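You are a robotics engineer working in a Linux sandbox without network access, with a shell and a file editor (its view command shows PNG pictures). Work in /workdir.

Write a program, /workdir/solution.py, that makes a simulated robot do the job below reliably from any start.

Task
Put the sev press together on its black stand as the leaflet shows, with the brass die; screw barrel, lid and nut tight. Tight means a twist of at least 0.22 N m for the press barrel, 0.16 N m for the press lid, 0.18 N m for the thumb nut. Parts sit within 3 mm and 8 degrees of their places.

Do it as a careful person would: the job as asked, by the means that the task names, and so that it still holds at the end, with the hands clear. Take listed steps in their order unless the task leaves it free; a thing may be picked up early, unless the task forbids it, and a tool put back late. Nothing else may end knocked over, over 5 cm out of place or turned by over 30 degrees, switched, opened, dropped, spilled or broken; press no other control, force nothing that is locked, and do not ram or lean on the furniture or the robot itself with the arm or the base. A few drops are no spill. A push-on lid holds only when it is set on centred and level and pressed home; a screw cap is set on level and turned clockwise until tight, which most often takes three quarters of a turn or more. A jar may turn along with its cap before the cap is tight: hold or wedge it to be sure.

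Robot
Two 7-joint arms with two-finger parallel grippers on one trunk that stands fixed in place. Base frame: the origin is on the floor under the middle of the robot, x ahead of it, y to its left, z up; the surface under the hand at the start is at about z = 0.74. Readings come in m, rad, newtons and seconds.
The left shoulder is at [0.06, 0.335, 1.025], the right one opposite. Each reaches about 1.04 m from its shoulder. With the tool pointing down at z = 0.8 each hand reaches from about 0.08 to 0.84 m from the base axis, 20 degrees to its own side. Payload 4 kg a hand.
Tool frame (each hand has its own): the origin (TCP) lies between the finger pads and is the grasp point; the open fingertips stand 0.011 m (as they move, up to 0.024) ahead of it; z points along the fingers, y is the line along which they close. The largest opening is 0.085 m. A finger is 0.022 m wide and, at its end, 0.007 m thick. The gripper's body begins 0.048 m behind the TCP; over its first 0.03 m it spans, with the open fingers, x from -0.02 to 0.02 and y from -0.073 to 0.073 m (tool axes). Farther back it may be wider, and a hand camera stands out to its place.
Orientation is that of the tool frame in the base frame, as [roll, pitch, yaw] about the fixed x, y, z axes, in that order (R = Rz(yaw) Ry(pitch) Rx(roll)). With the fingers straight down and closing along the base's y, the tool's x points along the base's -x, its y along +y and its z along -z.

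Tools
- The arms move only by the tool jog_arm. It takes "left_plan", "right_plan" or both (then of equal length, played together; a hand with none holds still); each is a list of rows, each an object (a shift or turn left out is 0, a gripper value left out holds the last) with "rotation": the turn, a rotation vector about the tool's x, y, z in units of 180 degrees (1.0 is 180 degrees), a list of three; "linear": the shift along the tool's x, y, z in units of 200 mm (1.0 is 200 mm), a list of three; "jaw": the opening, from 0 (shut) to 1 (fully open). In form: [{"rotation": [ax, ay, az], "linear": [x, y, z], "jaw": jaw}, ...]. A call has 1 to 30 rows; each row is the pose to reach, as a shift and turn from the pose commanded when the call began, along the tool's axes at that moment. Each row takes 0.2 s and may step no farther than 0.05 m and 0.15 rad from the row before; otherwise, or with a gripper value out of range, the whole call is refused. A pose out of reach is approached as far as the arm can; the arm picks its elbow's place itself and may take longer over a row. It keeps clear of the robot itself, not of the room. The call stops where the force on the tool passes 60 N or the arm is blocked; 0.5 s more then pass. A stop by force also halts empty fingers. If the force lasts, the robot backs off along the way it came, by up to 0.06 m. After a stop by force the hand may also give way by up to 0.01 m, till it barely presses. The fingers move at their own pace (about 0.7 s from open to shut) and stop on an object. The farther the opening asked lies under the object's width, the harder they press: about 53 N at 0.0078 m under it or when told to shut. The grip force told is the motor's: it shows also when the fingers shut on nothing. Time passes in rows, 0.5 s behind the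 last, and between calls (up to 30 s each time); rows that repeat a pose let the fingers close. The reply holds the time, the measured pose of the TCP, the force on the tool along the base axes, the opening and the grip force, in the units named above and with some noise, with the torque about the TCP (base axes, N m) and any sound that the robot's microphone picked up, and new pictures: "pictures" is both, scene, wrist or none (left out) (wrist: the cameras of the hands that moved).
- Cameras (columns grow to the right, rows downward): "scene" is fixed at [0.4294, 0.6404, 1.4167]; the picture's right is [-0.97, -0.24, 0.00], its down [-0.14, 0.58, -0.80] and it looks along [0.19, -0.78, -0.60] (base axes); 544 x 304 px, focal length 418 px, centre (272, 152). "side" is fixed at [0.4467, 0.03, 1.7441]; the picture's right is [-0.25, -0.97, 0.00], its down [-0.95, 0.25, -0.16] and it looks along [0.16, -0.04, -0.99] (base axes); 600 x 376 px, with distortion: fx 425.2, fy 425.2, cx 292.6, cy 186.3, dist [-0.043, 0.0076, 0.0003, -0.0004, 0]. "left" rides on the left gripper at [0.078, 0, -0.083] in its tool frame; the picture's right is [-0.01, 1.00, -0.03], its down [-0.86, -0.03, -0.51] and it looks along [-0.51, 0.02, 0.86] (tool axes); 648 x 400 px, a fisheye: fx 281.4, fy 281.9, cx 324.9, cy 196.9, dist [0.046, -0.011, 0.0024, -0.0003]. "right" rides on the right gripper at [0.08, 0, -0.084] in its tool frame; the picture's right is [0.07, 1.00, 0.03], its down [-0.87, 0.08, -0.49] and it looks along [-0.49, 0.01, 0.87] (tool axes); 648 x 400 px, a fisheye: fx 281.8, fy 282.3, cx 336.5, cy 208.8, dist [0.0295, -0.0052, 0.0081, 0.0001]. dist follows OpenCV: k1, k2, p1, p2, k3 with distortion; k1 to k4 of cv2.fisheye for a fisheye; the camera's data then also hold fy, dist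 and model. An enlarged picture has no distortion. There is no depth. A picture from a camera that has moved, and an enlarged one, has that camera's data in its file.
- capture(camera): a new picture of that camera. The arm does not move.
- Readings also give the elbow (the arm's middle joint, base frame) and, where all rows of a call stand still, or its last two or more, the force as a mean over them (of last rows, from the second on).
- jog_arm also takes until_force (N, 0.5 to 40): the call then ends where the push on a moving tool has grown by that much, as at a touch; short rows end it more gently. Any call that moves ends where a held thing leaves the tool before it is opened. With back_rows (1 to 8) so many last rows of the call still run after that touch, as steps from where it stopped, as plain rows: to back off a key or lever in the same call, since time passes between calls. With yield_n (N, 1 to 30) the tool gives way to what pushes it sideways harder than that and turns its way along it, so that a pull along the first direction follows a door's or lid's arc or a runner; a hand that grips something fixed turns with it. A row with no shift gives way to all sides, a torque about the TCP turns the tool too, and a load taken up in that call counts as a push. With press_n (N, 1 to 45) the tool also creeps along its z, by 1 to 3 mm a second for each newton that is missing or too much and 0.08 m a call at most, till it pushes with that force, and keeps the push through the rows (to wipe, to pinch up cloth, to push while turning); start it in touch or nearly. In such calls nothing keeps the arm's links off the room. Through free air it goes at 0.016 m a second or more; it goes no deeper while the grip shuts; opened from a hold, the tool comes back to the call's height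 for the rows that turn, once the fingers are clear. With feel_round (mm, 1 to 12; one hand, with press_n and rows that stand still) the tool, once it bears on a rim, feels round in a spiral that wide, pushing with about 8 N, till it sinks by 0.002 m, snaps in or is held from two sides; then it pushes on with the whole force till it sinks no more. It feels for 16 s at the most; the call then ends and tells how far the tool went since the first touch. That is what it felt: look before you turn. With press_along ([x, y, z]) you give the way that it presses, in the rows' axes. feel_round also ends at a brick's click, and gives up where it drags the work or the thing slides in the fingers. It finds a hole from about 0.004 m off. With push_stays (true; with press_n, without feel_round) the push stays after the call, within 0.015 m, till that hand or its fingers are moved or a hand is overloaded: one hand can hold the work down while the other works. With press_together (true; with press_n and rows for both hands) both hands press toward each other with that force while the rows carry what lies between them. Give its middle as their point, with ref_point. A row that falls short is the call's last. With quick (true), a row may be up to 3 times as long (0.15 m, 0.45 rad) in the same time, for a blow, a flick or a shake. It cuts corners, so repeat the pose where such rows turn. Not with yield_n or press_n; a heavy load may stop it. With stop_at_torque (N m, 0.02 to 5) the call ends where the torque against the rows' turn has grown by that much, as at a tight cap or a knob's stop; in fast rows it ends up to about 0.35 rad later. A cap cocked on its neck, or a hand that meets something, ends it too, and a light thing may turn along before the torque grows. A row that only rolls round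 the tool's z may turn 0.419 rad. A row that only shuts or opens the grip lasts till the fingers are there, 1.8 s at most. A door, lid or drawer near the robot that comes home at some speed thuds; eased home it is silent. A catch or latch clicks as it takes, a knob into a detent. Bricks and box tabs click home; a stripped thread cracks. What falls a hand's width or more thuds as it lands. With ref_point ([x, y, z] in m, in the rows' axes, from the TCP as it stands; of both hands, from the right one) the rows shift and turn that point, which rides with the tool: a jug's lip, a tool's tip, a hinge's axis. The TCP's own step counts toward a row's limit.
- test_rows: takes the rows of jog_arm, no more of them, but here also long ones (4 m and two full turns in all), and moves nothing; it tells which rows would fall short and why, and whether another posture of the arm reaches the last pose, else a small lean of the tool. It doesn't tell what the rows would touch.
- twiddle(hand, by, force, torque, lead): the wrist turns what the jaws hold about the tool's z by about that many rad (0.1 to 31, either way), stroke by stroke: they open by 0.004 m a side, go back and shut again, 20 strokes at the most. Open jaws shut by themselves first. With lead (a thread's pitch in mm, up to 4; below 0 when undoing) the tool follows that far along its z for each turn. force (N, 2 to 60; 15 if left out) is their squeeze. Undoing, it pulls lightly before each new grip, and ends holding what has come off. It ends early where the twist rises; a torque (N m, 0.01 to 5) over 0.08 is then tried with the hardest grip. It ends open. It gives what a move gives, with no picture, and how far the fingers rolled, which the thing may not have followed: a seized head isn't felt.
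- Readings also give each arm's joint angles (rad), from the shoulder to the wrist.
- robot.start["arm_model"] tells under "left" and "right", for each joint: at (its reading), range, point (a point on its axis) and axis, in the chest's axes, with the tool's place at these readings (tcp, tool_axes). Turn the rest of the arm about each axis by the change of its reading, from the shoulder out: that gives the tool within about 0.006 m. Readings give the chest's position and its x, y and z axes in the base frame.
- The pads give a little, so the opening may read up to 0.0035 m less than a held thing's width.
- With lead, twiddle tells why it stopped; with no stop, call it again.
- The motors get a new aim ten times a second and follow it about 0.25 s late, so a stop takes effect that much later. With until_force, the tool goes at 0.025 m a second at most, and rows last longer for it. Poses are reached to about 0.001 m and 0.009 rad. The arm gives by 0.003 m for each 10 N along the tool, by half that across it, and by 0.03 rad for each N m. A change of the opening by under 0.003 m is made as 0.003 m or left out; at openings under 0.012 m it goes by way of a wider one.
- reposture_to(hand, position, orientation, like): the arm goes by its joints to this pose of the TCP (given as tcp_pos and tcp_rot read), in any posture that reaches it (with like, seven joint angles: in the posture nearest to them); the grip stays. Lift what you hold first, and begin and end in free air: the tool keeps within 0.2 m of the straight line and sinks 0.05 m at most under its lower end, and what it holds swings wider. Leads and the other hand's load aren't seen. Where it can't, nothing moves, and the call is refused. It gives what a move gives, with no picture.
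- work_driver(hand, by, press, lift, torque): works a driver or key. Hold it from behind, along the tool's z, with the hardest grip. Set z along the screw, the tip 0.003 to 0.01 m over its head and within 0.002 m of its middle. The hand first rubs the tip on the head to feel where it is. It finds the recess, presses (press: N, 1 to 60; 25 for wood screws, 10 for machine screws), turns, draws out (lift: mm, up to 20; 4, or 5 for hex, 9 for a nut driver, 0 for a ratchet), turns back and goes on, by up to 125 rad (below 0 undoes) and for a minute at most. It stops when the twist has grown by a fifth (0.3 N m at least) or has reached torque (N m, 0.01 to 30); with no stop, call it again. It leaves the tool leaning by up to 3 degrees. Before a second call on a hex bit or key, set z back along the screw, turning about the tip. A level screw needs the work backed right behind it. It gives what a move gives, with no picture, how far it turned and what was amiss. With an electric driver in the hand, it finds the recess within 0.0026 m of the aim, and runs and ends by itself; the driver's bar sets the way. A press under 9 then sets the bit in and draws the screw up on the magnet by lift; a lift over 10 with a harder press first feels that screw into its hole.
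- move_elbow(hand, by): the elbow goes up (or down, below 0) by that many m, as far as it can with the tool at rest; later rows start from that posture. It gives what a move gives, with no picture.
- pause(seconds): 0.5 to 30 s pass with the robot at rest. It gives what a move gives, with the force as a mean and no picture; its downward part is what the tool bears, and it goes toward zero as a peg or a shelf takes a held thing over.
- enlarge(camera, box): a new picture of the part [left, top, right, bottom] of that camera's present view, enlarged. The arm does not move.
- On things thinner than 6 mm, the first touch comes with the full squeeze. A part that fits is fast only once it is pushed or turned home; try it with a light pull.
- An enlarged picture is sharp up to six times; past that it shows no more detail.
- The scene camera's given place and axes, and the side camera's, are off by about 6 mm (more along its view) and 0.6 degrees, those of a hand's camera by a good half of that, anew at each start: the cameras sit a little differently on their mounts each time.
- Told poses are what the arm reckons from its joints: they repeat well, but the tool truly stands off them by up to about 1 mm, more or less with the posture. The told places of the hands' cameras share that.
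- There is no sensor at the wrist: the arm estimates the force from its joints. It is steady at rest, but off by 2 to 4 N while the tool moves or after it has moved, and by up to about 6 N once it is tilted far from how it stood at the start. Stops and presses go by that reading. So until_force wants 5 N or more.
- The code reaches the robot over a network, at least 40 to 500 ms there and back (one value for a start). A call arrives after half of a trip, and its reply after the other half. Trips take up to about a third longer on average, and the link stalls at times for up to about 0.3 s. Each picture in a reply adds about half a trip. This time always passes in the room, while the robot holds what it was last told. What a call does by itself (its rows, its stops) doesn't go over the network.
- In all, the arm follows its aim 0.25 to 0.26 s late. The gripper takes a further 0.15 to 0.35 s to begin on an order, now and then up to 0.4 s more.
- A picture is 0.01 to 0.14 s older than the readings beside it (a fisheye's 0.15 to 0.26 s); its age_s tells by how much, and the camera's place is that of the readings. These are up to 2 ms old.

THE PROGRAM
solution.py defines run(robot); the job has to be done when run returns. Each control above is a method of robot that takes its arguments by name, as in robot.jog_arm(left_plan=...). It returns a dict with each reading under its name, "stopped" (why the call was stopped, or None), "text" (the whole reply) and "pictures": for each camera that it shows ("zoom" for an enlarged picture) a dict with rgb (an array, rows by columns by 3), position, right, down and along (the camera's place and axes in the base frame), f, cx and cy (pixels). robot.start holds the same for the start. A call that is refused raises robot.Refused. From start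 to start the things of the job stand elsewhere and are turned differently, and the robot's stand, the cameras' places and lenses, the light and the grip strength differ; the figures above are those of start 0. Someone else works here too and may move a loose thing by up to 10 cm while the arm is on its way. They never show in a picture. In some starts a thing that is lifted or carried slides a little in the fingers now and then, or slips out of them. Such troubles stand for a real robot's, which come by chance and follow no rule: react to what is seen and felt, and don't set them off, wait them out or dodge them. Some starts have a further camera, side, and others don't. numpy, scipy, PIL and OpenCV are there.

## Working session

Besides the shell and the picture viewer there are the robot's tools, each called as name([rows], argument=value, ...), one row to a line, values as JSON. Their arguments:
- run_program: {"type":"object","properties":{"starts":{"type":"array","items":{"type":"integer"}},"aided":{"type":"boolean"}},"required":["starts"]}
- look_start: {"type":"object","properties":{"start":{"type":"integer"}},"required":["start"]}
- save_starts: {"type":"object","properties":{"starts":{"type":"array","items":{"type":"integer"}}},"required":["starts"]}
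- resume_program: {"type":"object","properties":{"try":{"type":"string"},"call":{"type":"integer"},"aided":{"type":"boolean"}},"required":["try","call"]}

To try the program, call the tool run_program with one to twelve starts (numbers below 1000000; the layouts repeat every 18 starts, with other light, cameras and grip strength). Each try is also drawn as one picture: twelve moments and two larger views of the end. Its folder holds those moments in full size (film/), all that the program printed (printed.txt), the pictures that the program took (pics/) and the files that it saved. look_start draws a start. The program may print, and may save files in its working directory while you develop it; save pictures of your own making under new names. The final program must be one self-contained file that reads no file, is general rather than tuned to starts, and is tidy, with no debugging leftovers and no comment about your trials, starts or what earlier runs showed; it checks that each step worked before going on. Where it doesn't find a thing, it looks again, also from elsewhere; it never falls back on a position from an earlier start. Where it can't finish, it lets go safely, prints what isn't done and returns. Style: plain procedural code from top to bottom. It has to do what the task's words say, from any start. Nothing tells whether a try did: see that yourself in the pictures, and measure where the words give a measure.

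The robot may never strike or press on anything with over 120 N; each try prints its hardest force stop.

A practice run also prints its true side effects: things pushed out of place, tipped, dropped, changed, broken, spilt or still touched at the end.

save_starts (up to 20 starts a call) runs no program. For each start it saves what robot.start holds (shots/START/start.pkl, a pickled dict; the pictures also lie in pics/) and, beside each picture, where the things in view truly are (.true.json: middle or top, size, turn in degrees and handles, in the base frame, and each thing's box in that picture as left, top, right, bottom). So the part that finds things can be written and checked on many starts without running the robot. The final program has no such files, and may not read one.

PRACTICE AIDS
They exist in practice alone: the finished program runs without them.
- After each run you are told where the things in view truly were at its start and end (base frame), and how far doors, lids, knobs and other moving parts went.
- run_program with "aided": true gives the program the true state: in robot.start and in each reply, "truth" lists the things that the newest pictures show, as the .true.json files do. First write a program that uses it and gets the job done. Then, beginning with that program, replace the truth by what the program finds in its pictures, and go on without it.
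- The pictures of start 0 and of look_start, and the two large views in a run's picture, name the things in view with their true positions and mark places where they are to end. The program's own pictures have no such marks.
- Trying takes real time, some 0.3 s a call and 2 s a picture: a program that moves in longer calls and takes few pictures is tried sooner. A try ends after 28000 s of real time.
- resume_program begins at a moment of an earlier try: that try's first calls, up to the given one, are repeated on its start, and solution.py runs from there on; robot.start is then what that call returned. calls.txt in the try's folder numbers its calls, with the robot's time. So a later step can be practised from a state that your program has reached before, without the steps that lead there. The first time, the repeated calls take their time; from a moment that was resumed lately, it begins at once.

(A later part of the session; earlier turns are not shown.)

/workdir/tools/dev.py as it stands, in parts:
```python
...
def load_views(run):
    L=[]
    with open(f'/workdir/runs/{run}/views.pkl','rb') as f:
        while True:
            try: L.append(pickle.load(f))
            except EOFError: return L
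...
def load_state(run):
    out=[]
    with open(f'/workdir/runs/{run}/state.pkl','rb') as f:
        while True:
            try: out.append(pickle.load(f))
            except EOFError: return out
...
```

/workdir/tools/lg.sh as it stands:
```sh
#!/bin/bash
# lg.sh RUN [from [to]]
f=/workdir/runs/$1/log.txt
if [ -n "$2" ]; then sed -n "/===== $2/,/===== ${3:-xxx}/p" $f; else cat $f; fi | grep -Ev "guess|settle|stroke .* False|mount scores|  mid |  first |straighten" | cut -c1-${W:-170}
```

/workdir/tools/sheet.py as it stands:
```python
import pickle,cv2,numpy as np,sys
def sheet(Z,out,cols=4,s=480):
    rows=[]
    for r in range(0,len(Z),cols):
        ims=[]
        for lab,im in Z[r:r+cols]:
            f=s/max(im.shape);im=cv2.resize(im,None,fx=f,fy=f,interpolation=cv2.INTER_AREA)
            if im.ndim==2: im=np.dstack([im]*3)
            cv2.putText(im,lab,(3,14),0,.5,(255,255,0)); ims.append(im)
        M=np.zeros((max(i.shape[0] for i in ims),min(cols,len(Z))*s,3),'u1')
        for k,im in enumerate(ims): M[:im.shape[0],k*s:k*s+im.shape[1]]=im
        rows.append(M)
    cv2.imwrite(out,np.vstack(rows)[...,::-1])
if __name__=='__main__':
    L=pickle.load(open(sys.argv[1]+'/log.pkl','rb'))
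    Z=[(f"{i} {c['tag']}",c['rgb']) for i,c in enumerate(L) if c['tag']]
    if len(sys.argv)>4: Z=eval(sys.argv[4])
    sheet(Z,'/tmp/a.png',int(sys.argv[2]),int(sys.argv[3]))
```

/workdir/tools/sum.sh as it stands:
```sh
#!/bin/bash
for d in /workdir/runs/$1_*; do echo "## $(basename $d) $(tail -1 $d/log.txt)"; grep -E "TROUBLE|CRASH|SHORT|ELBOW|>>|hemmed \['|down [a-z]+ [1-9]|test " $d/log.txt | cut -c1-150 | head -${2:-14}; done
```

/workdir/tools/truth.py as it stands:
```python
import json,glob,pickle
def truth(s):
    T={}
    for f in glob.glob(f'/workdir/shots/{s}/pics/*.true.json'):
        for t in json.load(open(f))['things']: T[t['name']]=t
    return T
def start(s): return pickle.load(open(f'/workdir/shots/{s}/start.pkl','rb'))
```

```bash
cd /workdir; tools/sum.sh 035 10; W=150 tools/lg.sh 035_start7 washer | head -24
```

```text
## 035_start10 c781 v206 t1469 end real 2876 cpu 216
c177 v77 t356 SHORT [1.44 -1.5 -0.5] 0.0032
c243 v81 t490 SHORT [-0.3011 -1.062 0.6423] 0.0141
c378 v117 t735 SHORT [-0.97 -3 -0.08] 0.0075
c483 v162 t903 SHORT [0.44 1.6 -1.82] 0.0045
c532 v180 t973 SHORT [-1.45 -1.82 0.62] 0.0037
c543 v182 t986    >> ['heard: thud', 'stopped in row 18 (left hand): the held thing left the tool; the commanded pose is now the measured one']
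c543 v182 t986 TROUBLE a part has slipped out of the fingers
## 035_start11 c680 v190 t1470 end real 2774 cpu 210
c294 v109 t644 test left hand would fall short: row 24, 25, 26, 27 (row 24: the arm would meet the other arm; short by 0.019 m and 0.035 rad; no clear
c374 v117 t811 SHORT [-0.54 -1.93 -0.92] 0.0031
c476 v161 t1006 SHORT [-1.92 2.2 -1.62] 0.004
c503 v168 t1043 SHORT [1.57 -1.99 -1.46] 0.0032
## 035_start13 c959 v212 t1691 end real 3198 cpu 233
c146 v73 t319 test left hand would fall short: row 27, 28, 29, 30 (row 27: the arm would meet the other arm; short by 0.008 m and 0.105 rad; another p
c150 v73 t326 test left hand would fall short: row 27, 28, 29, 30 (row 27: the arm would meet the other arm; short by 0.007 m and 0.087 rad; another p
c173 v77 t358 down barrel 1 0.0922 True [-0.8, 1.4, -0.3]
c176 v77 t361 down barrel 2 0.0919 True [-1.6, 0.5, 0.7]
c179 v77 t364 down barrel 3 0.0922 True [-1.8, 0.5, 1.4]
c182 v77 t367 down barrel 4 0.0923 True [-2.6, -0.7, 1.1]
c185 v77 t371 down barrel 5 0.0921 True [-3.0, -1.2, 0.4]
c188 v77 t374 down barrel 6 0.092 True [-2.0, -1.0, -0.2]
c191 v77 t377 down barrel 7 0.092 True [-1.7, -1.3, 0.2]
c194 v77 t380 down barrel 8 0.0923 True [-1.8, -1.2, -0.2]
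## 035_start15 c703 v190 t1464 end real 2768 cpu 204
c168 v77 t372 down barrel 1 0.0909 True [-1.5, -0.9, 0.2]
c171 v77 t377 down barrel 2 0.0791 True [-1.1, -0.4, -1.2]
c289 v107 t628 SHORT [-2.43 -0.24 1.07] 0.0115
c394 v128 t833 SHORT [-1.8 0.73 -0.97] 0.0036
## 035_start16 c806 v222 t1648 end real 3064 cpu 257
c159 v75 t354    >> ['stopped in row 6 (left hand): the held thing left the tool; the commanded pose is now the measured one']
c159 v75 t354 TROUBLE a part has slipped out of the fingers
c203 v91 t448    >> ['stopped in row 10 (left hand): the held thing left the tool; the commanded pose is now the measured one']
c203 v91 t448 TROUBLE a part has slipped out of the fingers
c471 v150 t982 SHORT [-0.65 -1.38 -1.71] 0.0038
c481 v159 t1008 SHORT [0.59 -0.41 2.07] 0.0035
c511 v166 t1049 SHORT [-0.07 0.87 -1.82] 0.0067
c560 v183 t1126 SHORT [0.91 -0.69 2.11] 0.0084
c576 v194 t1163 SHORT [-2.01 -0.21 0.7] 0.008
## 035_start6 c772 v206 t1447 end real 2897 cpu 215
c241 v90 t499 SHORT [0.66 -1.54 1.12] 0.0053
c432 v146 t808 test left hand would fall short: row 19 (row 19: the arm would meet the other arm; short by 0.008 m and 0.0 rad; another posture of the
c434 v146 t808 test left hand would fall short: row 19, 20 (row 19: the arm would meet the other arm; short by 0.033 m and 0.0 rad; another posture of
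c445 v148 t821    >> ['stopped in row 4 (left hand): the held thing left the tool; the commanded pose is now the measured one']
c445 v148 t821 TROUBLE a part has slipped out of the fingers
c486 v164 t890 test left hand would fall short: row 3, 4, 5, 6, 7, 8, 9 (row 3: the arm would meet the other arm; short by 0.02 m and 0.0 rad; another
## 035_start7 c840 v283 t1660 end real 2058 cpu 351
c258 v92 t601 SHORT [-2.68 0.12 -0.27] 0.0156
c308 v111 t715 SHORT [-2.02 -0.79 -0.44] 0.0071
c520 v178 t1123 SHORT [2.06 0.49 0.57] 0.0059
c526 v179 t1135 SHORT [0.31 0.67 2.1] 0.0093
c643 v220 t1337 SHORT [0.15 -0.15 2.18] 0.005
## 035_start8 c785 v200 t1748 end real 3505 cpu 214
c314 v114 t698 SHORT [0.14 -2.48 -0.43] 0.0057
c409 v131 t902 SHORT [-3.02 1.19 1.24] 0.0085
c464 v155 t1018 SHORT [1.48 1.39 -1.33] 0.0089
c480 v158 t1045 SHORT [-1.36 -1.23 1.3] 0.0047
## 035_start9 c1009 v235 t1975 end real 3877 cpu 244
c147 v73 t350 test left hand would fall short: row 28, 29, 30 (row 28: the arm would meet the other arm; short by 0.007 m and 0.035 rad; no clear post
c151 v73 t358 test left hand would fall short: row 29, 30 (row 29: the arm would meet the other arm; short by 0.016 m and 0.105 rad; no clear posture 
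c178 v77 t402 down barrel 1 0.0915 True [-0.7, 0.0, 0.5]
c181 v77 t405 down barrel 2 0.0919 True [-1.3, -1.1, 0.7]
c184 v77 t409 down barrel 3 0.0921 True [-0.3, -1.1, 0.5]
c187 v77 t414 down barrel 4 0.0796 True [-0.8, -1.6, -2.9]
c249 v80 t548 SHORT [-0.7917 -0.6664 0.0165] 0.0309
c271 v92 t601    ELBOW 0.5221 [0.2411, -0.4648, 1.38]
c320 v110 t687 TROUBLE the lid is no longer where it was
c408 v141 t854 down lid 1 0.1902 True [1.0, -1.4, 2.1]
c502 v167 t1070 ===== washer real 1498 cpu 224
c511 v176 t1104    true washer [0.559, -0.313, 0.757] 0 -76
c514 v177 t1107 rest 0.6319
c514 v177 t1107 inspect washer [0.0572 0] 0 [0.5604 -0.3132 0.7564] 0.5203 0.1635
c514 v177 t1107 leaning 0.0572 0.0001 [0.5604 -0.3132 0.7564]
c520 v178 t1123 SHORT [2.06 0.49 0.57] 0.0059
c522 v179 t1124 inspect washer [0.0252 0.1251] 0 [0.5526 0.2646 0.7431] -0 0.3013
c522 v179 t1124 leaning 0.1251 0 [0.5526 0.2646 0.7431]
c526 v179 t1135 SHORT [0.31 0.67 2.1] 0.0093
c531 v181 t1139 rest 0.1452
c531 v181 t1139 inspect washer [0 0] 0 [0.5998 -0.0567 0.7643] 0.2513 0.0598
c531 v181 t1139 leaning 0.0802 1.445 [0.589 -0.0552 0.7646]
c554 v187 t1181 inspect washer [0 0] 0 [0.6832 0.0594 0.7505] -0.0001 0.0728
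c554 v187 t1181 leaning 0.4873 1.537 [0.6938 0.0575 0.7641]
c568 v191 t1199 rest 0.1819
c568 v191 t1199 inspect washer [0 0] 0 [0.6295 0.0526 0.8265] 0.0737 0.0903
c568 v191 t1199 leaning 0 1.207 [0.6208 0.0475 0.8264]
c580 v195 t1215 inspect washer [0 0] 0 [0.6333 0.0178 0.9384] -0.0001 0
c580 v195 t1215 leaning 0 1.2 [0.6338 0.0039 0.9511]
c592 v199 t1230 rest 0.1464
c592 v199 t1230 inspect washer [0.0164 0] 0 [0.6369 0.0549 0.9907] 0.025 0.1826
c592 v199 t1230 leaning 0 1.482 [0.6314 0.0444 0.99]
c599 v201 t1243 rest 0.2053
c599 v201 t1243 inspect washer [0 0] 0 [0.6013 -0.0571 0.7646] 3.091 0.0549
```

```bash
cd /workdir && W=170 tools/lg.sh 035_start9 handle | grep -v "change\|true" | head -60; for s in 6 7 8 9 10 11 13 15 16; do echo -n "$s: "; grep -E "stroke [0-9]|===== (barrel|lid|nut)" runs/035_start$s/log.txt | awk '/=====/{printf "\n   %s ",$5; next}{printf "%d%s ",$7*100,($6=="True"?"!":""); l=$5; f=$8} END{print ""}'; done
```

```text
c521 v163 t1059 ===== handle real 1467 cpu 191
c533 v173 t1085 inspect handle [0.912 0.4824] 0 [0.6975 -0.2692 0.7452] 1.004 0.8496
c533 v173 t1085 plan handle True right 2.097 [0.6921 -0.2658 0.7642 -0.5668 0.6 0] [0.6683 0.059 1.039 -0.2331 0.5982 0] 0.0276
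c537 v174 t1091 last look handle 0.95 [0.1361 0.1848 -0.524]
c546 v175 t1104    >> ['heard: thud', 'stopped in row 14 (right hand): the held thing left the tool; the commanded pose is now the measured one']
c546 v175 t1104 TROUBLE a part has slipped out of the fingers
c551 v175 t1117 ===== handle real 1514 cpu 196
c558 v177 t1125 on press handle 0.2482 [-1.05 0.93 246.4] 0.0462 3.064
c570 v187 t1160 inspect handle [0.9715 0.4307] 0 [0.6536 -0.0947 0.7446] 1.179 0.8899
c570 v187 t1160 plan handle True left 2.041 [0.6485 -0.0926 0.7639 -0.3921 0.5 0] [0.6709 0.0549 1.04 0.1757 0.4994 0] 0.0216
c579 v189 t1170 on press buffer 0.7607 [-1.4 0.27 197.1] 0.008 0
c581 v190 t1176 last look handle 0.9007 [0.68 -1.93 0.18]
c589 v192 t1188 aim stud 0.6003 [-1.076 -0.0918 -0.0049]
c592 v194 t1191 load handle 0.8207 0.8197 0.022 88.1
c597 v194 t1200 down handle 0 0.2299 True [1.0, 1.3, 2.0]
c598 v194 t1201 square 0.2301 None
c599 v194 t1203 square 0.2305 None
c600 v194 t1205 square 0.2312 None
c601 v194 t1207 square 0.2314 None
c602 v194 t1208 square 0.2313 None
c603 v194 t1210 square 0.2305 None
c604 v194 t1212 square 0.2248 None
c616 v196 t1230 on press handle 0.8238 [-1.52 -0.48 216.4] 0.0188 3.058
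c616 v196 t1230 ===== washer real 1677 cpu 217
c628 v206 t1265 inspect washer [0.2812 0.3839] 0 [0.5585 0.5694 0.7354] 0 0.9362
c628 v206 t1265 leaning 0.3839 0.0001 [0.5585 0.5694 0.7354]
c635 v208 t1279 rest 0.7152
c635 v208 t1279 inspect washer [0.9255 0.5262] 0 [0.4866 -0.3615 0.7514] 0.5088 0.5885
c635 v208 t1279 plan washer True right 1.168 [0.49 -0.36 0.77 -2.26 0.4 0] [0.6708 0.0552 1.032 0.5669 0.4 0] 0.0242
c641 v209 t1289 last look washer 0.8776 [0.3782 -0.5286 -0.0256]
c651 v211 t1304 aim stud 0.898 [-1.094 -0.3293 -0.0004]
c654 v213 t1306 load washer 0.8599 0.901 0.024 47.8
c659 v213 t1314 down washer 0 0.2387 False [1.1, -1.4, 2.9]
c667 v215 t1321 on press washer 0.8158 [-1.3 -0.57 233.1] 0.047 0.0004
c667 v215 t1321 ===== nut real 1779 cpu 233
c679 v225 t1348 inspect nut [0.8193 0.3007] 0 [0.628 0.1803 0.7409] 0 0.9346
c679 v225 t1348 plan nut True left 0.4481 [0.6238 0.1797 0.7635 0.1343 0.4 0] [0.6723 0.0576 1.04 -0.4243 0.3999 0] 0.0228
c683 v226 t1354 last look nut 0.5317 [-1.52 -0.51 -0.04]
c693 v228 t1367 aim stud 0.6791 [-1.53 -0.53 0]
c696 v230 t1370 load nut 0.4569 0.4864 0.0279 69.9
c701 v230 t1378 down nut 0 0.2425 True [-0.2, 0.2, 2.8]
c709 v232 t1385 on press nut 0.6775 [-1 -0.08 243] 0.0271 -0.0001
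c720 v232 t1414 stroke [-1.3 -0.23 -1.63 0.65]
c725 v233 t1424 last look nut 0.4787 [-0.6226 -0.0366 -0.0528]
c844 v233 t1741 stroke 40.03 True 0.3032 34.7 0.0041
c849 v233 t1751 stroke 40.71 True -0.0646 47.8 0.004
c854 v233 t1759 stroke 40.75 True 0.0763 34.6 0.004
c859 v233 t1764 stroke 40.82 True 0.0034 33.4 0.0042
c864 v233 t1771 stroke 41.02 True 0.1557 39.6 0.004
c869 v233 t1777 stroke 41.07 True -0.2409 47.5 0.004
c874 v233 t1783 stroke 41.14 True -0.0621 43.9 0.004
c879 v233 t1789 stroke 41.19 True -0.045 43.2 0.004
c884 v233 t1796 stroke 41.24 True -0.188 43.2 0.004
c889 v233 t1802 stroke 41.29 True -0.026 42.2 0.004
c894 v233 t1808 stroke 41.35 True -0.4914 39.9 0.004
c899 v233 t1814 stroke 41.41 True -0.1029 39.9 0.004
c904 v233 t1820 stroke 41.56 True -0.0249 40.4 0.004
c909 v233 t1826 stroke 41.73 True 0.6802 38.5 0.004
c914 v233 t1833 stroke 41.8 True 0.1117 38.2 0.004
c919 v233 t1840 stroke 41.95 True -0.2069 36.8 0.004
6: 
   barrel 10 0 7 -2 -20 -3 -4 35 56! 59! 
   lid -9 -6 13 15 3 2 15 39! 29! 48! 
   nut 5 0 -4 2 15 4 25 17 -2 -13 0 7 18 5 4 5 -9 5 18 11 2 -2 6 5 8 -2 4 4 37! 40! 16 6 22 36! 36! 42! 
7: 
   barrel -7 -2 9 -3 6 -11 9 63! 49 71 
   lid 2 3 -2 -4 12 0 -1 43! 35! 76! 
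8: 
   barrel 9 16 1 12 0 17 -13 42 83! 83! 
   lid 0 -1 -6 0 5 0 -2 2! 48! 39! 42! 
   nut 8 7 5 7 -2 2 2 2 14 3 3 5 -5 19 -5 10 -10 11 6 9 0 0 7 2 4 6 6 2 2 -12 12 10 -1 0 14 1 3 0 7 37 60! 30 
9: 
   barrel 19 11 2 9 7 5 5 110! 75! 137! 
   lid 
   lid 8 11 -7 -4 7 3 6 91! 22! 40! 
   nut 0 0 15 -6 10 3 -2 -1 2 0 5 2 5 -6 -6 0 -14 -3 -6 5 0 -16 -6 -6 -14 0 17 26 30! -6! 7! 0! 15! -24! -6! -4! -18! -2! -49! -10! -2! 68! 11! -20! 12! -2! -10! -11! 1! 42! -5! 9! -12! 58! -54! -55! 144! 127! 
10: 
   barrel -7 0 5 -3 5 20 6 47 99! -23! 60 
   lid -10 10 -14 6 24 2 -9 30! 28! 
   nut 
   nut 0 2 -9 8 3 5 2 8 1 4 1 4 3 2 9 5 3 5 2 1 2 3 -1 0 3 1 3 2 2 3 1 -21 29 49! 44! 
11: 
   barrel 11 3 3 -6 14 8 -7 77! 59! 52! 
   lid -4 -4 -1 -14 22 15 4 98! 27! 
   nut -6 -9 0 -14 11 -4 -8 -8 1 1 10 -8 12 -10 9 -8 -7 -13 -11 14 31 30 34 
13: 
   barrel 
   barrel 16 2 9 7 14 6 10 1! -57! -28! -69! 108! -31! -53! -62! 65! -54! 95! 93! 
   lid -10 8 -11 -2 2 3 -1 25! 26! 29! 
   nut 10 2 2 2 5 4 10 -5 0 9 7 -2 7 -1 0 7 3 1 -1 4 4 2 3 7 2 -2 -7 15 13! 60! 19! -22! -9! -15! -20! 31! 26! -15! 30! 
15: 
   barrel 5 21 0 8 6 -6 -8 48! 100! 42! 
   lid -5 5 13 -7 -2 -16 -5 67! 27! 71! 
   nut -14 1 4 7 2 -3 -1 -9 1 -7 4 0 -4 8 -4 5 -7 6 3 1 -2 3 2 4 39 35! 35! 
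16: 
   barrel 
   barrel 
   barrel 12 3 0 2 -24 3 -3 67! 91 96! 
   lid 1 -7 -4 -9 3 5 1 81! 23! 23! 
   nut -2 6 10 3 -3 0 -2 15 -1 20 6 5 1 4 -1 1 9 0 5 -3 3 -1 6 13 12! 39 25 19 21! 48! 
```

```bash
cd /workdir && tail -22 runs/035_start9/log.txt | cut -c1-150; sed -n '/===== barrel/,/===== plunger/p' runs/035_start13/log.txt | grep -v "down barrel [1-7]\|stroke\|test \|straighten\|guess" | cut -c1-170 | head -50
```

```text
c919 v233 t1840 stroke 41.95 True -0.2069 36.8 0.004
c924 v233 t1846 stroke 42.02 True 0.1292 39.2 0.004
c929 v233 t1852 stroke 42.07 True -0.0237 39.7 0.004
c934 v233 t1859 stroke 42.17 True -0.1086 34.5 0.004
c939 v233 t1865 stroke 42.38 True -0.1171 36.5 0.004
c944 v233 t1872 stroke 42.43 True 0.0108 37.1 0.004
c949 v233 t1878 stroke 42.5 True 0.4262 38.9 0.004
c954 v233 t1884 stroke 42.57 True -0.056 36.5 0.004
c959 v233 t1890 stroke 42.61 True 0.0968 40.1 0.004
c964 v233 t1897 stroke 42.89 True -0.1282 38.5 0.004
c969 v233 t1904 stroke 43.31 True 0.5868 35.8 0.012
c974 v233 t1911 stroke 43.38 True -0.5461 91.4 0.012
c979 v233 t1918 stroke 43.43 True -0.5547 90.8 0.012
c984 v233 t1925 stroke 43.5 True 1.445 91 0.012
c989 v233 t1931 stroke 43.56 True 1.277 91.9 0.012
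c994 v233 t1947 straighten left 1.2 [0.068, 0.369, 1.4441]
c997 v233 t1954 straighten right 1.2 [0.074, -0.3, 1.4441]
c1001 v234 t1961    true nut [0.676, 0.056, 0.976] 0 -114
c1004 v235 t1963 on press nut 0.6659 [-1.98 -0.08 237.8] 0.0191 0.0007
c1007 v235 t1969 straighten right 1.2 [0.0739, -0.299, 1.4439]
c1009 v235 t1975 straighten left 1.2 [0.0679, 0.3681, 1.4442]
c1009 v235 t1975 end real 3877 cpu 244
c132 v63 t275 ===== barrel real 552 cpu 104
c141 v72 t316    true barrel [0.623, 0.198, 0.764] 93 9
c144 v73 t319 inspect barrel [0.7828 0.0074] 1.625 [0.6237 0.1986 0.7633] 0.1515 0.6347
c144 v73 t319 plan barrel True left 2.804 [0.6467 0.2057 0.777 0.1515 -0.4 -0.5] [0.67 0.07 0.94 1.01 1.21 0] 0.0203
c150 v73 t326 plan barrel True left 2.818 [0.6467 0.2057 0.777 0.1515 -0.4 -0.5] [0.67 0.1 0.94 -1.79 1.21 0] 0.0202
c156 v74 t334 last look barrel 0.7024 [-2.15 -0.08 0.37]
c160 v74 t339 settle 3 [-0.4475 -0.3426 -0.3268]
c163 v75 t342    true barrel [0.621, 0.196, 0.763] 93 75
c163 v75 t342   first 0.3295 [1.09 0.13 -1.81] 0.0025 0.0516 50
c166 v76 t349    true barrel [0.708, 0.116, 0.913] 4 97
c168 v77 t351    true barrel [0.673, 0.081, 0.914] 4 97
c168 v77 t351 load barrel 0.3785 0.4702 0.0516 50.3
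c168 v77 t351   raw change [-1.112 0.2246 1.195] -0.0031
c168 v77 t351   change [-0.2671 0.2597 0.2826] -0.0031
c168 v77 t351   mid [0.6716 0.0836 0.9143]
c169 v77 t353 settle 0 [0.2846 0.0582 0.0973]
c170 v77 t355 down barrel 0 0.0921 True [-0.9, 1.9, -0.8]
c194 v77 t380 down barrel 8 0.0923 True [-1.8, -1.2, -0.2]
c200 v78 t385    true barrel [0.707, 0.117, 0.914] 4 97
c202 v79 t386    true barrel [0.673, 0.081, 0.914] 4 97
c202 v79 t386 load barrel 0.3783 0.455 0.0513 49.7
c202 v79 t386   raw change [-1.007 -0.0265 1.052] 0.0036
c202 v79 t386   change [-0.1589 0.0086 0.1366] 0.0036
c202 v79 t386   mid [0.6715 0.0835 0.9146]
c204 v79 t389 settle 1 [-0.2466 0.247 0.0233]
c205 v79 t391 down barrel 0 0.0919 True [-1.3, -0.7, 0.1]
c229 v79 t417 down barrel 8 0.0919 True [-2.7, -1.5, 0.4]
c235 v80 t421    true barrel [0.707, 0.117, 0.914] 4 97
c237 v81 t423    true barrel [0.673, 0.081, 0.914] 4 97
c237 v81 t423 load barrel 0.3854 0.4684 0.0513 49.9
c237 v81 t423   raw change [-0.9616 0.1469 0.9431] 0.0038
c237 v81 t423   change [-0.2058 0.1768 0.1279] 0.0038
c237 v81 t423   mid [0.6716 0.0834 0.9135]
c240 v81 t427 settle 2 [0.0016 0.21 -0.2405]
c241 v81 t428 down barrel 0 0.0915 True [-1.5, -0.2, -0.5]
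c265 v81 t454 down barrel 8 0.0914 True [-2.7, 0.0, 0.3]
c268 v81 t457 TROUBLE the barrel would not go on
c269 v81 t457 set down barrel [0.39 0.18 0.8 -1.57 -0.42 0]
c280 v81 t482 ===== barrel real 789 cpu 132
c283 v82 t485    true barrel [0.401, 0.206, 0.764] 93 -163
c286 v83 t488 on press barrel 0.3917 [3.99 -2.27 73.47] 0.0021 0
c299 v93 t529 inspect barrel [0.857 0.0793] 1.625 [0.4019 0.2066 0.7634] -1.617 0.8397
c299 v93 t529 plan barrel True left 1.657 [0.4 0.18 0.77 -1.62 -0.8 0] [0.668 0.0785 0.9406 0.8095 0.8276 0] 0.0428
c308 v95 t539 on press ring 0.842 [-0.26 0.65 81.46] 0.0146 -0.0004
c312 v96 t545 last look barrel 0.7456 [-0.83 1.61 0.37]
c316 v96 t549 settle 3 [-0.7522 -0.8575 -0.1227]
c319 v97 t553    true barrel [0.402, 0.207, 0.763] 93 -164
c319 v97 t553   first 0.8541 [-0.1932 0.0316 -0.1454] -0.0066 0.0505 49.6
c321 v97 t558    >> ['left hand out of reach, approached as far as the arm can: row 23 (row 23: the arm would meet the other arm; sh']
c321 v97 t558 SHORT [-4.17 2.34 0.51] 0.0427
```

```bash
cd /workdir && cat tools/show.py | head -20; python tools/show.py 035_start7 2 420 176-177; cp /tmp/o.png /tmp/o1.png
```

```text
"""python tools/show.py RUN cols size v1 v2 a-b ..."""
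exec(open('/workdir/tools/dev.py').read())
L=load_views(sys.argv[1]); cols,size=int(sys.argv[2]),int(sys.argv[3]); ids=[]
for a in sys.argv[4:]:
    ids+=list(range(int(a.split('-')[0]),int(a.split('-')[-1])+1))
ims=[]
for i in ids:
    if i>=len(L): break
    im=(cv2.imdecode(L[i]['rgb'],1)**.7*5.3).clip(0,255).astype('u1'); k=size/max(im.shape[:2]); im=cv2.resize(im,None,fx=k,fy=k,interpolation=cv2.INTER_AREA)
    o=np.zeros((size,size,3),'u1'); o[:im.shape[0],:im.shape[1]]=im[:size,:size]; cv2.putText(o,str(i),(3,14),0,.5,(255,255,0),1); ims.append(o)
while len(ims)%cols: ims.append(ims[0]*0)
cv2.imwrite('/tmp/o.png',np.vstack([np.hstack(ims[i:i+cols]) for i in range(0,len(ims),cols)])[...,::-1])
```

View /tmp/o1.png

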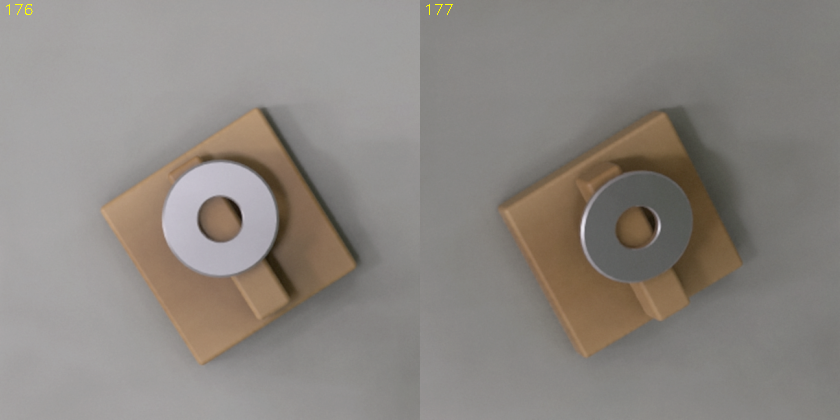

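```bash
cd /workdir && cat > tools/barrel.py <<'E'
import re,glob,sys
for f in sorted(sum((glob.glob(f'/workdir/runs/{a}*/log.txt') for a in sys.argv[2:]),[])):
    n=sys.argv[1]; L=open(f).read().split('\n'); cur=None; out=[]; on=False; axis=None
    for l in L:
        if '=====' in l: on=('===== '+n) in l
        if not on: continue
        m=re.search(r'plan '+n+r' True (\w)\w+ (\S+) \[(.*?)\] \[(.*?)\]',l)
        if m: pl='%s %s g%s e%s'%(m[1],m[2][:3],[round(float(x),2) for x in m[3].split()[3:]],[round(float(x),1) for x in m[4].split()[3:5]])
        m=re.search(r'  first (\S+) .* (\S+) (\S+)$',l)
        if m: cur=[pl,'first %.2f gap %s F %s'%(float(m[1]),m[2],m[3])]; out.append(cur)
        m=re.search(r'true '+n+r' \[(.*?)\] (\S+)',l)
        if m: tr=m[2]
        m=re.search(r'load '+n+r' (\S+) (\S+)',l)
        if m and cur and len(cur)<3: cur.append('load %.2f/%.2f tilt %s'%(float(m[1]),float(m[2]),tr)); cur.append('')
        m=re.search(r'down '+n+r' (\d) (\S+)',l)
        if m and cur and len(cur[-1])<22: cur[-1]+='%d '%(float(m[2])*1000)
    for c in out: print(f.split('/')[3].replace('_start','_'),*c)
E
python tools/barrel.py barrel 031 032 035
```

```text
Traceback (most recent call last):
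  File "/workdir/tools/barrel.py", line 10, in <module>
    if m: cur=[pl,'first %.2f gap %s F %s'%(float(m[1]),m[2],m[3])]; out.append(cur)
                                            ~~~~~^^^^^^
ValueError: could not convert string to float: '[-0.57'
```

```bash
cd /workdir && python tools/barrel.py barrel 032 035; for p in die ring plunger lid buffer handle washer nut; do python tools/barrel.py $p 032 035 | awk -v p=$p '{for(i=1;i<=NF;i++) if($i=="first") f=$(i+1); t="-"; n=0; for(i=1;i<=NF;i++) if($i=="tilt") {t=$(i+1); n=NF-i-1; split($(i-1),a,"/")}; s=s sprintf("%d/%d%s%s ",f*100,(t=="-"?0:a[1]*100),(t+0>1?"t" t:""),(n>1?"x" n "(" $1 ")":""))} END{print p": "s}'; done
```

```text
032_1 l 1.3 g[0.09, 0.4, 0.0] e[2.0, -1.2] first 0.56 gap 0.0508 F 73.1 load 0.51/0.38 tilt 1 79 
032_12 l 3.4 g[-1.69, 1.0, 0.25] e[1.2, -0.6] first 0.64 gap 0.0504 F 54 load 0.64/0.64 tilt 1 79 
032_14 l 2.8 g[1.58, -0.6, -0.5] e[0.6, 1.0] first 0.48 gap 0.0512 F 72.4 load 0.60/0.55 tilt 2 82 
032_2 l 2.8 g[1.58, -0.6, -0.5] e[0.6, 1.0] first 0.63 gap 0.0508 F 57.9
032_2 l 1.2 g[-1.69, -0.8, 0.0] e[-1.7, 0.8] first 0.79 gap 0.0504 F 57.6 load 0.79/0.80 tilt 0 88 89 78 
032_3 l 1.2 g[2.26, -0.8, 0.0] e[-1.5, 0.8] first 0.79 gap 0.0508 F 23.3 load 0.86/0.86 tilt 0 77 
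032_5 l 2.5 g[-1.13, -0.1, 0.0] e[0.7, 1.5] first 0.50 gap 0.0508 F 60.5 load 0.69/0.78 tilt 3 74 
035_10 r 2.6 g[-0.97, -0.6, 0.5] e[-0.4, 1.0] first 0.64 gap 0.0504 F 42.1 load 0.74/0.74 tilt 1 79 
035_11 l 1.8 g[1.83, 0.4, 0.0] e[2.0, -1.2] first 0.73 gap 0.0509 F 51.3 load 0.54/0.54 tilt 0 79 
035_13 l 2.8 g[0.15, -0.4, -0.5] e[-1.8, 1.2] first 0.33 gap 0.0516 F 50 load 0.38/0.47 tilt 4 92 92 91 92 92 92 92 92 
035_13 l 1.6 g[-1.62, -0.8, 0.0] e[0.8, 0.8] first 0.85 gap 0.0505 F 49.6 load 0.87/0.87 tilt 0 77 
035_15 l 2.0 g[0.82, 0.6, 0.25] e[1.9, -1.0] first 0.74 gap 0.0505 F 60.2 load 0.67/0.67 tilt 1 91 90 79 
035_16 l 1.4 g[-0.88, 0.5, 0.0] e[-2.9, -1.1] first 0.56 gap 0.0507 F 50.7
035_16 l 1.5 g[-0.89, 0.4, 0.0] e[-2.9, -1.2] first 0.60 gap 0.0507 F 50.7
035_16 l 2.1 g[1.68, -0.8, -0.5] e[0.6, 0.8] first 0.69 gap 0.0507 F 51.7 load 0.79/0.66 tilt 1 80 
035_6 l 2.5 g[0.38, -0.1, 0.0] e[0.8, 1.5] first 0.77 gap 0.0509 F 39.6 load 0.75/0.74 tilt 0 76 
035_7 l 2.7 g[1.94, 0.1, -0.25] e[1.9, -1.5] first 0.65 gap 0.0499 F 31.7 load 0.63/0.63 tilt 0 79 
035_8 l 2.6 g[-2.52, -0.8, 0.0] e[-0.0, 0.8] first 0.82 gap 0.0508 F 71 load 0.87/0.86 tilt 0 77 
035_9 l 2.3 g[1.16, -0.4, -0.25] e[-1.8, 1.2] first 0.71 gap 0.0504 F 88.9 load 0.75/0.76 tilt 1 91 91 91 92 79 
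die: 84/79 68/56 75/75 81/79 77/78 79/69 86/77 77/64 86/73 81/54 78/82 68/66 79/74 77/73 80/78 
ring: 66/62 72/69 70/70 77/74 85/76 72/69 85/79 74/71 86/78 82/81 81/79 65/72 74/77 70/74t4 76/74 
plunger: 50/53 65/59 64/52 66/59 53/54 68/0 69/49 53/56 74/63 61/54 65/53 49/44 63/55 71/56 49/61 70/55 
lid: 86/86 88/86x3(032_12) 84/83 91/0 94/0 95/92 95/90 92/0 93/91 94/95 96/93 95/95 93/92 91/89 84/85 93/91 95/91 85/0 92/82t4x4(035_9) 
buffer: 44/62 41/56 34/53 47/56 66/0 76/0 69/73t180x2(032_2) 31/64t180 61/0 59/63 63/65x2(032_5) 67/75 71/72 67/77 70/56 55/82 52/77 60/57 89/74 73/77 
handle: 89/84 80/82x4(032_12) 85/81 94/90 95/85 77/93 89/92 91/75 92/88 93/91 91/91 70/0 83/74 80/84 93/76 91/0 85/82 
washer: 80/77 86/84 75/81 83/0 83/8 85/86 84/77 85/84 83/78 84/76 83/72 77/78 92/86 89/87 84/86 
nut: 69/75 70/0 67/0 70/65 70/66 71/64 67/0 56/0 47/50t180 53/0 50/53t180 52/0 67/65t180 52/52 62/60 81/67 65/61 60/55 67/60 51/46 
```

```bash
cd /workdir && cat > tools/mv.py <<'E'
import pickle,sys,numpy as np
from scipy.spatial.transform import Rotation as Ro
np.set_printoptions(precision=3,suppress=True,linewidth=200)
run,h=sys.argv[1:3]; want=set()
for a in sys.argv[3:]: want|=set(range(*map(int,a.split(':')))) if ':' in a else {int(a)}
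with open(f'/workdir/runs/{run}/moves.pkl','rb') as f:
    while True:
        try: n,name,k,b,aim,r=pickle.load(f)
        except EOFError: break
        if n in want and name!='test_rows':
            e=Ro.from_matrix(Ro.from_euler('xyz',r[h+'_tcp_rot']).as_matrix()*[1,-1,-1]).as_euler('ZXY')
            print(n,name[:3],''.join(x[0]+str(len(k[x])) for x in k if x.endswith('plan')),r[h+'_tcp_pos'],np.array([e[0],-e[2],e[1]]),r[h+'_finger_gap'],r[h+'_grip_force'],r[h+'_ft_force'])
E
python tools/mv.py 035_start9 right 714:722 800 844 900 960 985 989:997; python - <<'E'
exec(open('/workdir/tools/dev.py').read())
L=load_views('035_start9')
for i in (196,215,232,233,234,235): print(i,{k:(v['yaw']) for k,v in L[i]['truth'].items() if k in('handle','plunger','nut')})
import glob
for r in sorted(glob.glob('/workdir/runs/035*')): print(r[-7:],round(np.degrees(load_state(r.split('/')[-1])[0][2]['long_side']),1),end='; ')
E
```

```text
714 jog r5 [0.6681, -0.0084, 0.9947] [1.492 1.101 0.003] 0.0405 0.0 [-0.8, -2.8, 3.8]
715 jog r3 [0.6689, 0.0016, 0.9647] [1.492 1.101 0.002] 0.0405 0.0 [1.3, -1.0, 2.7]
716 jog r2 [0.6697, 0.0011, 0.9649] [1.49  1.101 0.002] 0.0405 0.1 [-0.1, -0.8, 2.0]
717 jog r2 [0.6693, 0.0002, 0.9643] [1.49  1.101 0.002] 0.0405 0.0 [-0.1, 0.3, 1.5]
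718 jog r2 [0.6697, 0.0012, 0.9643] [1.492 1.101 0.002] 0.0405 0.0 [1.5, -1.0, 2.0]
719 jog r1 [0.6698, 0.001, 0.9643] [1.49  1.101 0.002] 0.022 76.7 [1.5, -1.0, 2.1]
720 jog r16 [0.6709, 0.0007, 0.9641] [1.507 1.101 0.001] 0.022 77.4 [1.1, -0.1, 2.6]
721 jog l8 [0.6708, 0.0007, 0.9641] [1.507 1.101 0.002] 0.022 76.8 [1.2, -2.6, 3.1]
800 jog l11 [0.6708, 0.0005, 0.964] [1.506 1.101 0.   ] 0.022 77.1 [1.9, -2.9, 1.3]
844 jog l1 [0.6706, 0.0007, 0.9639] [1.493 1.101 0.001] 0.022 76.8 [0.8, -3.5, 1.5]
900 jog l2 [0.6614, 0.0033, 0.9638] [1.315 1.101 0.006] 0.022 76.8 [-0.4, -2.2, 2.1]
960 jog l2 [0.6508, 0.0072, 0.9638] [1.107 1.102 0.011] 0.022 76.7 [-0.5, -0.9, 3.0]
985 jog l2 [0.6455, 0.0103, 0.964] [0.996 1.102 0.021] 0.022 76.8 [0.2, -2.9, 3.0]
989 jog l1 [0.644, 0.0111, 0.9641] [0.966 1.103 0.022] 0.022 77.2 [0.3, -1.7, 3.2]
990 jog l1 [0.644, 0.0112, 0.9641] [0.965 1.103 0.021] 0.022 76.5 [0.4, -1.6, 3.0]
991 jog l2 [0.644, 0.0112, 0.9641] [0.965 1.103 0.021] 0.022 76.9 [0.4, -1.6, 3.1]
992 jog l1 [0.644, 0.0112, 0.9641] [0.965 1.103 0.021] 0.022 76.7 [0.5, -1.8, 3.1]
993 jog l15 [0.644, 0.0112, 0.9641] [0.965 1.103 0.021] 0.022 76.8 [0.4, -1.7, 3.2]
995 jog r1 [0.644, 0.0112, 0.9641] [0.965 1.102 0.021] 0.0444 0.0 [0.8, -1.9, 3.2]
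996 jog r15 [0.4607, -0.2335, 1.0597] [-0.001  0.3    0.003] 0.0444 0.0 [1.3, 0.0, 0.9]
196 {'plunger': -95.0, 'handle': 85.0, 'nut': 124.0}
215 {'plunger': -95.0, 'handle': 85.0, 'nut': 124.0}
232 {'plunger': -95.0, 'handle': 85.0, 'nut': 92.0}
233 {'plunger': -95.0, 'handle': 86.0, 'nut': 92.0}
234 {'plunger': -135.0, 'handle': 56.0, 'nut': -114.0}
235 {'plunger': -135.0, 'handle': 56.0, 'nut': -114.0}
start10 87.7; start11 96.0; start13 95.9; start15 91.5; start16 89.4; _start6 95.0; _start7 91.8; _start8 92.9; _start9 86.0; 
```

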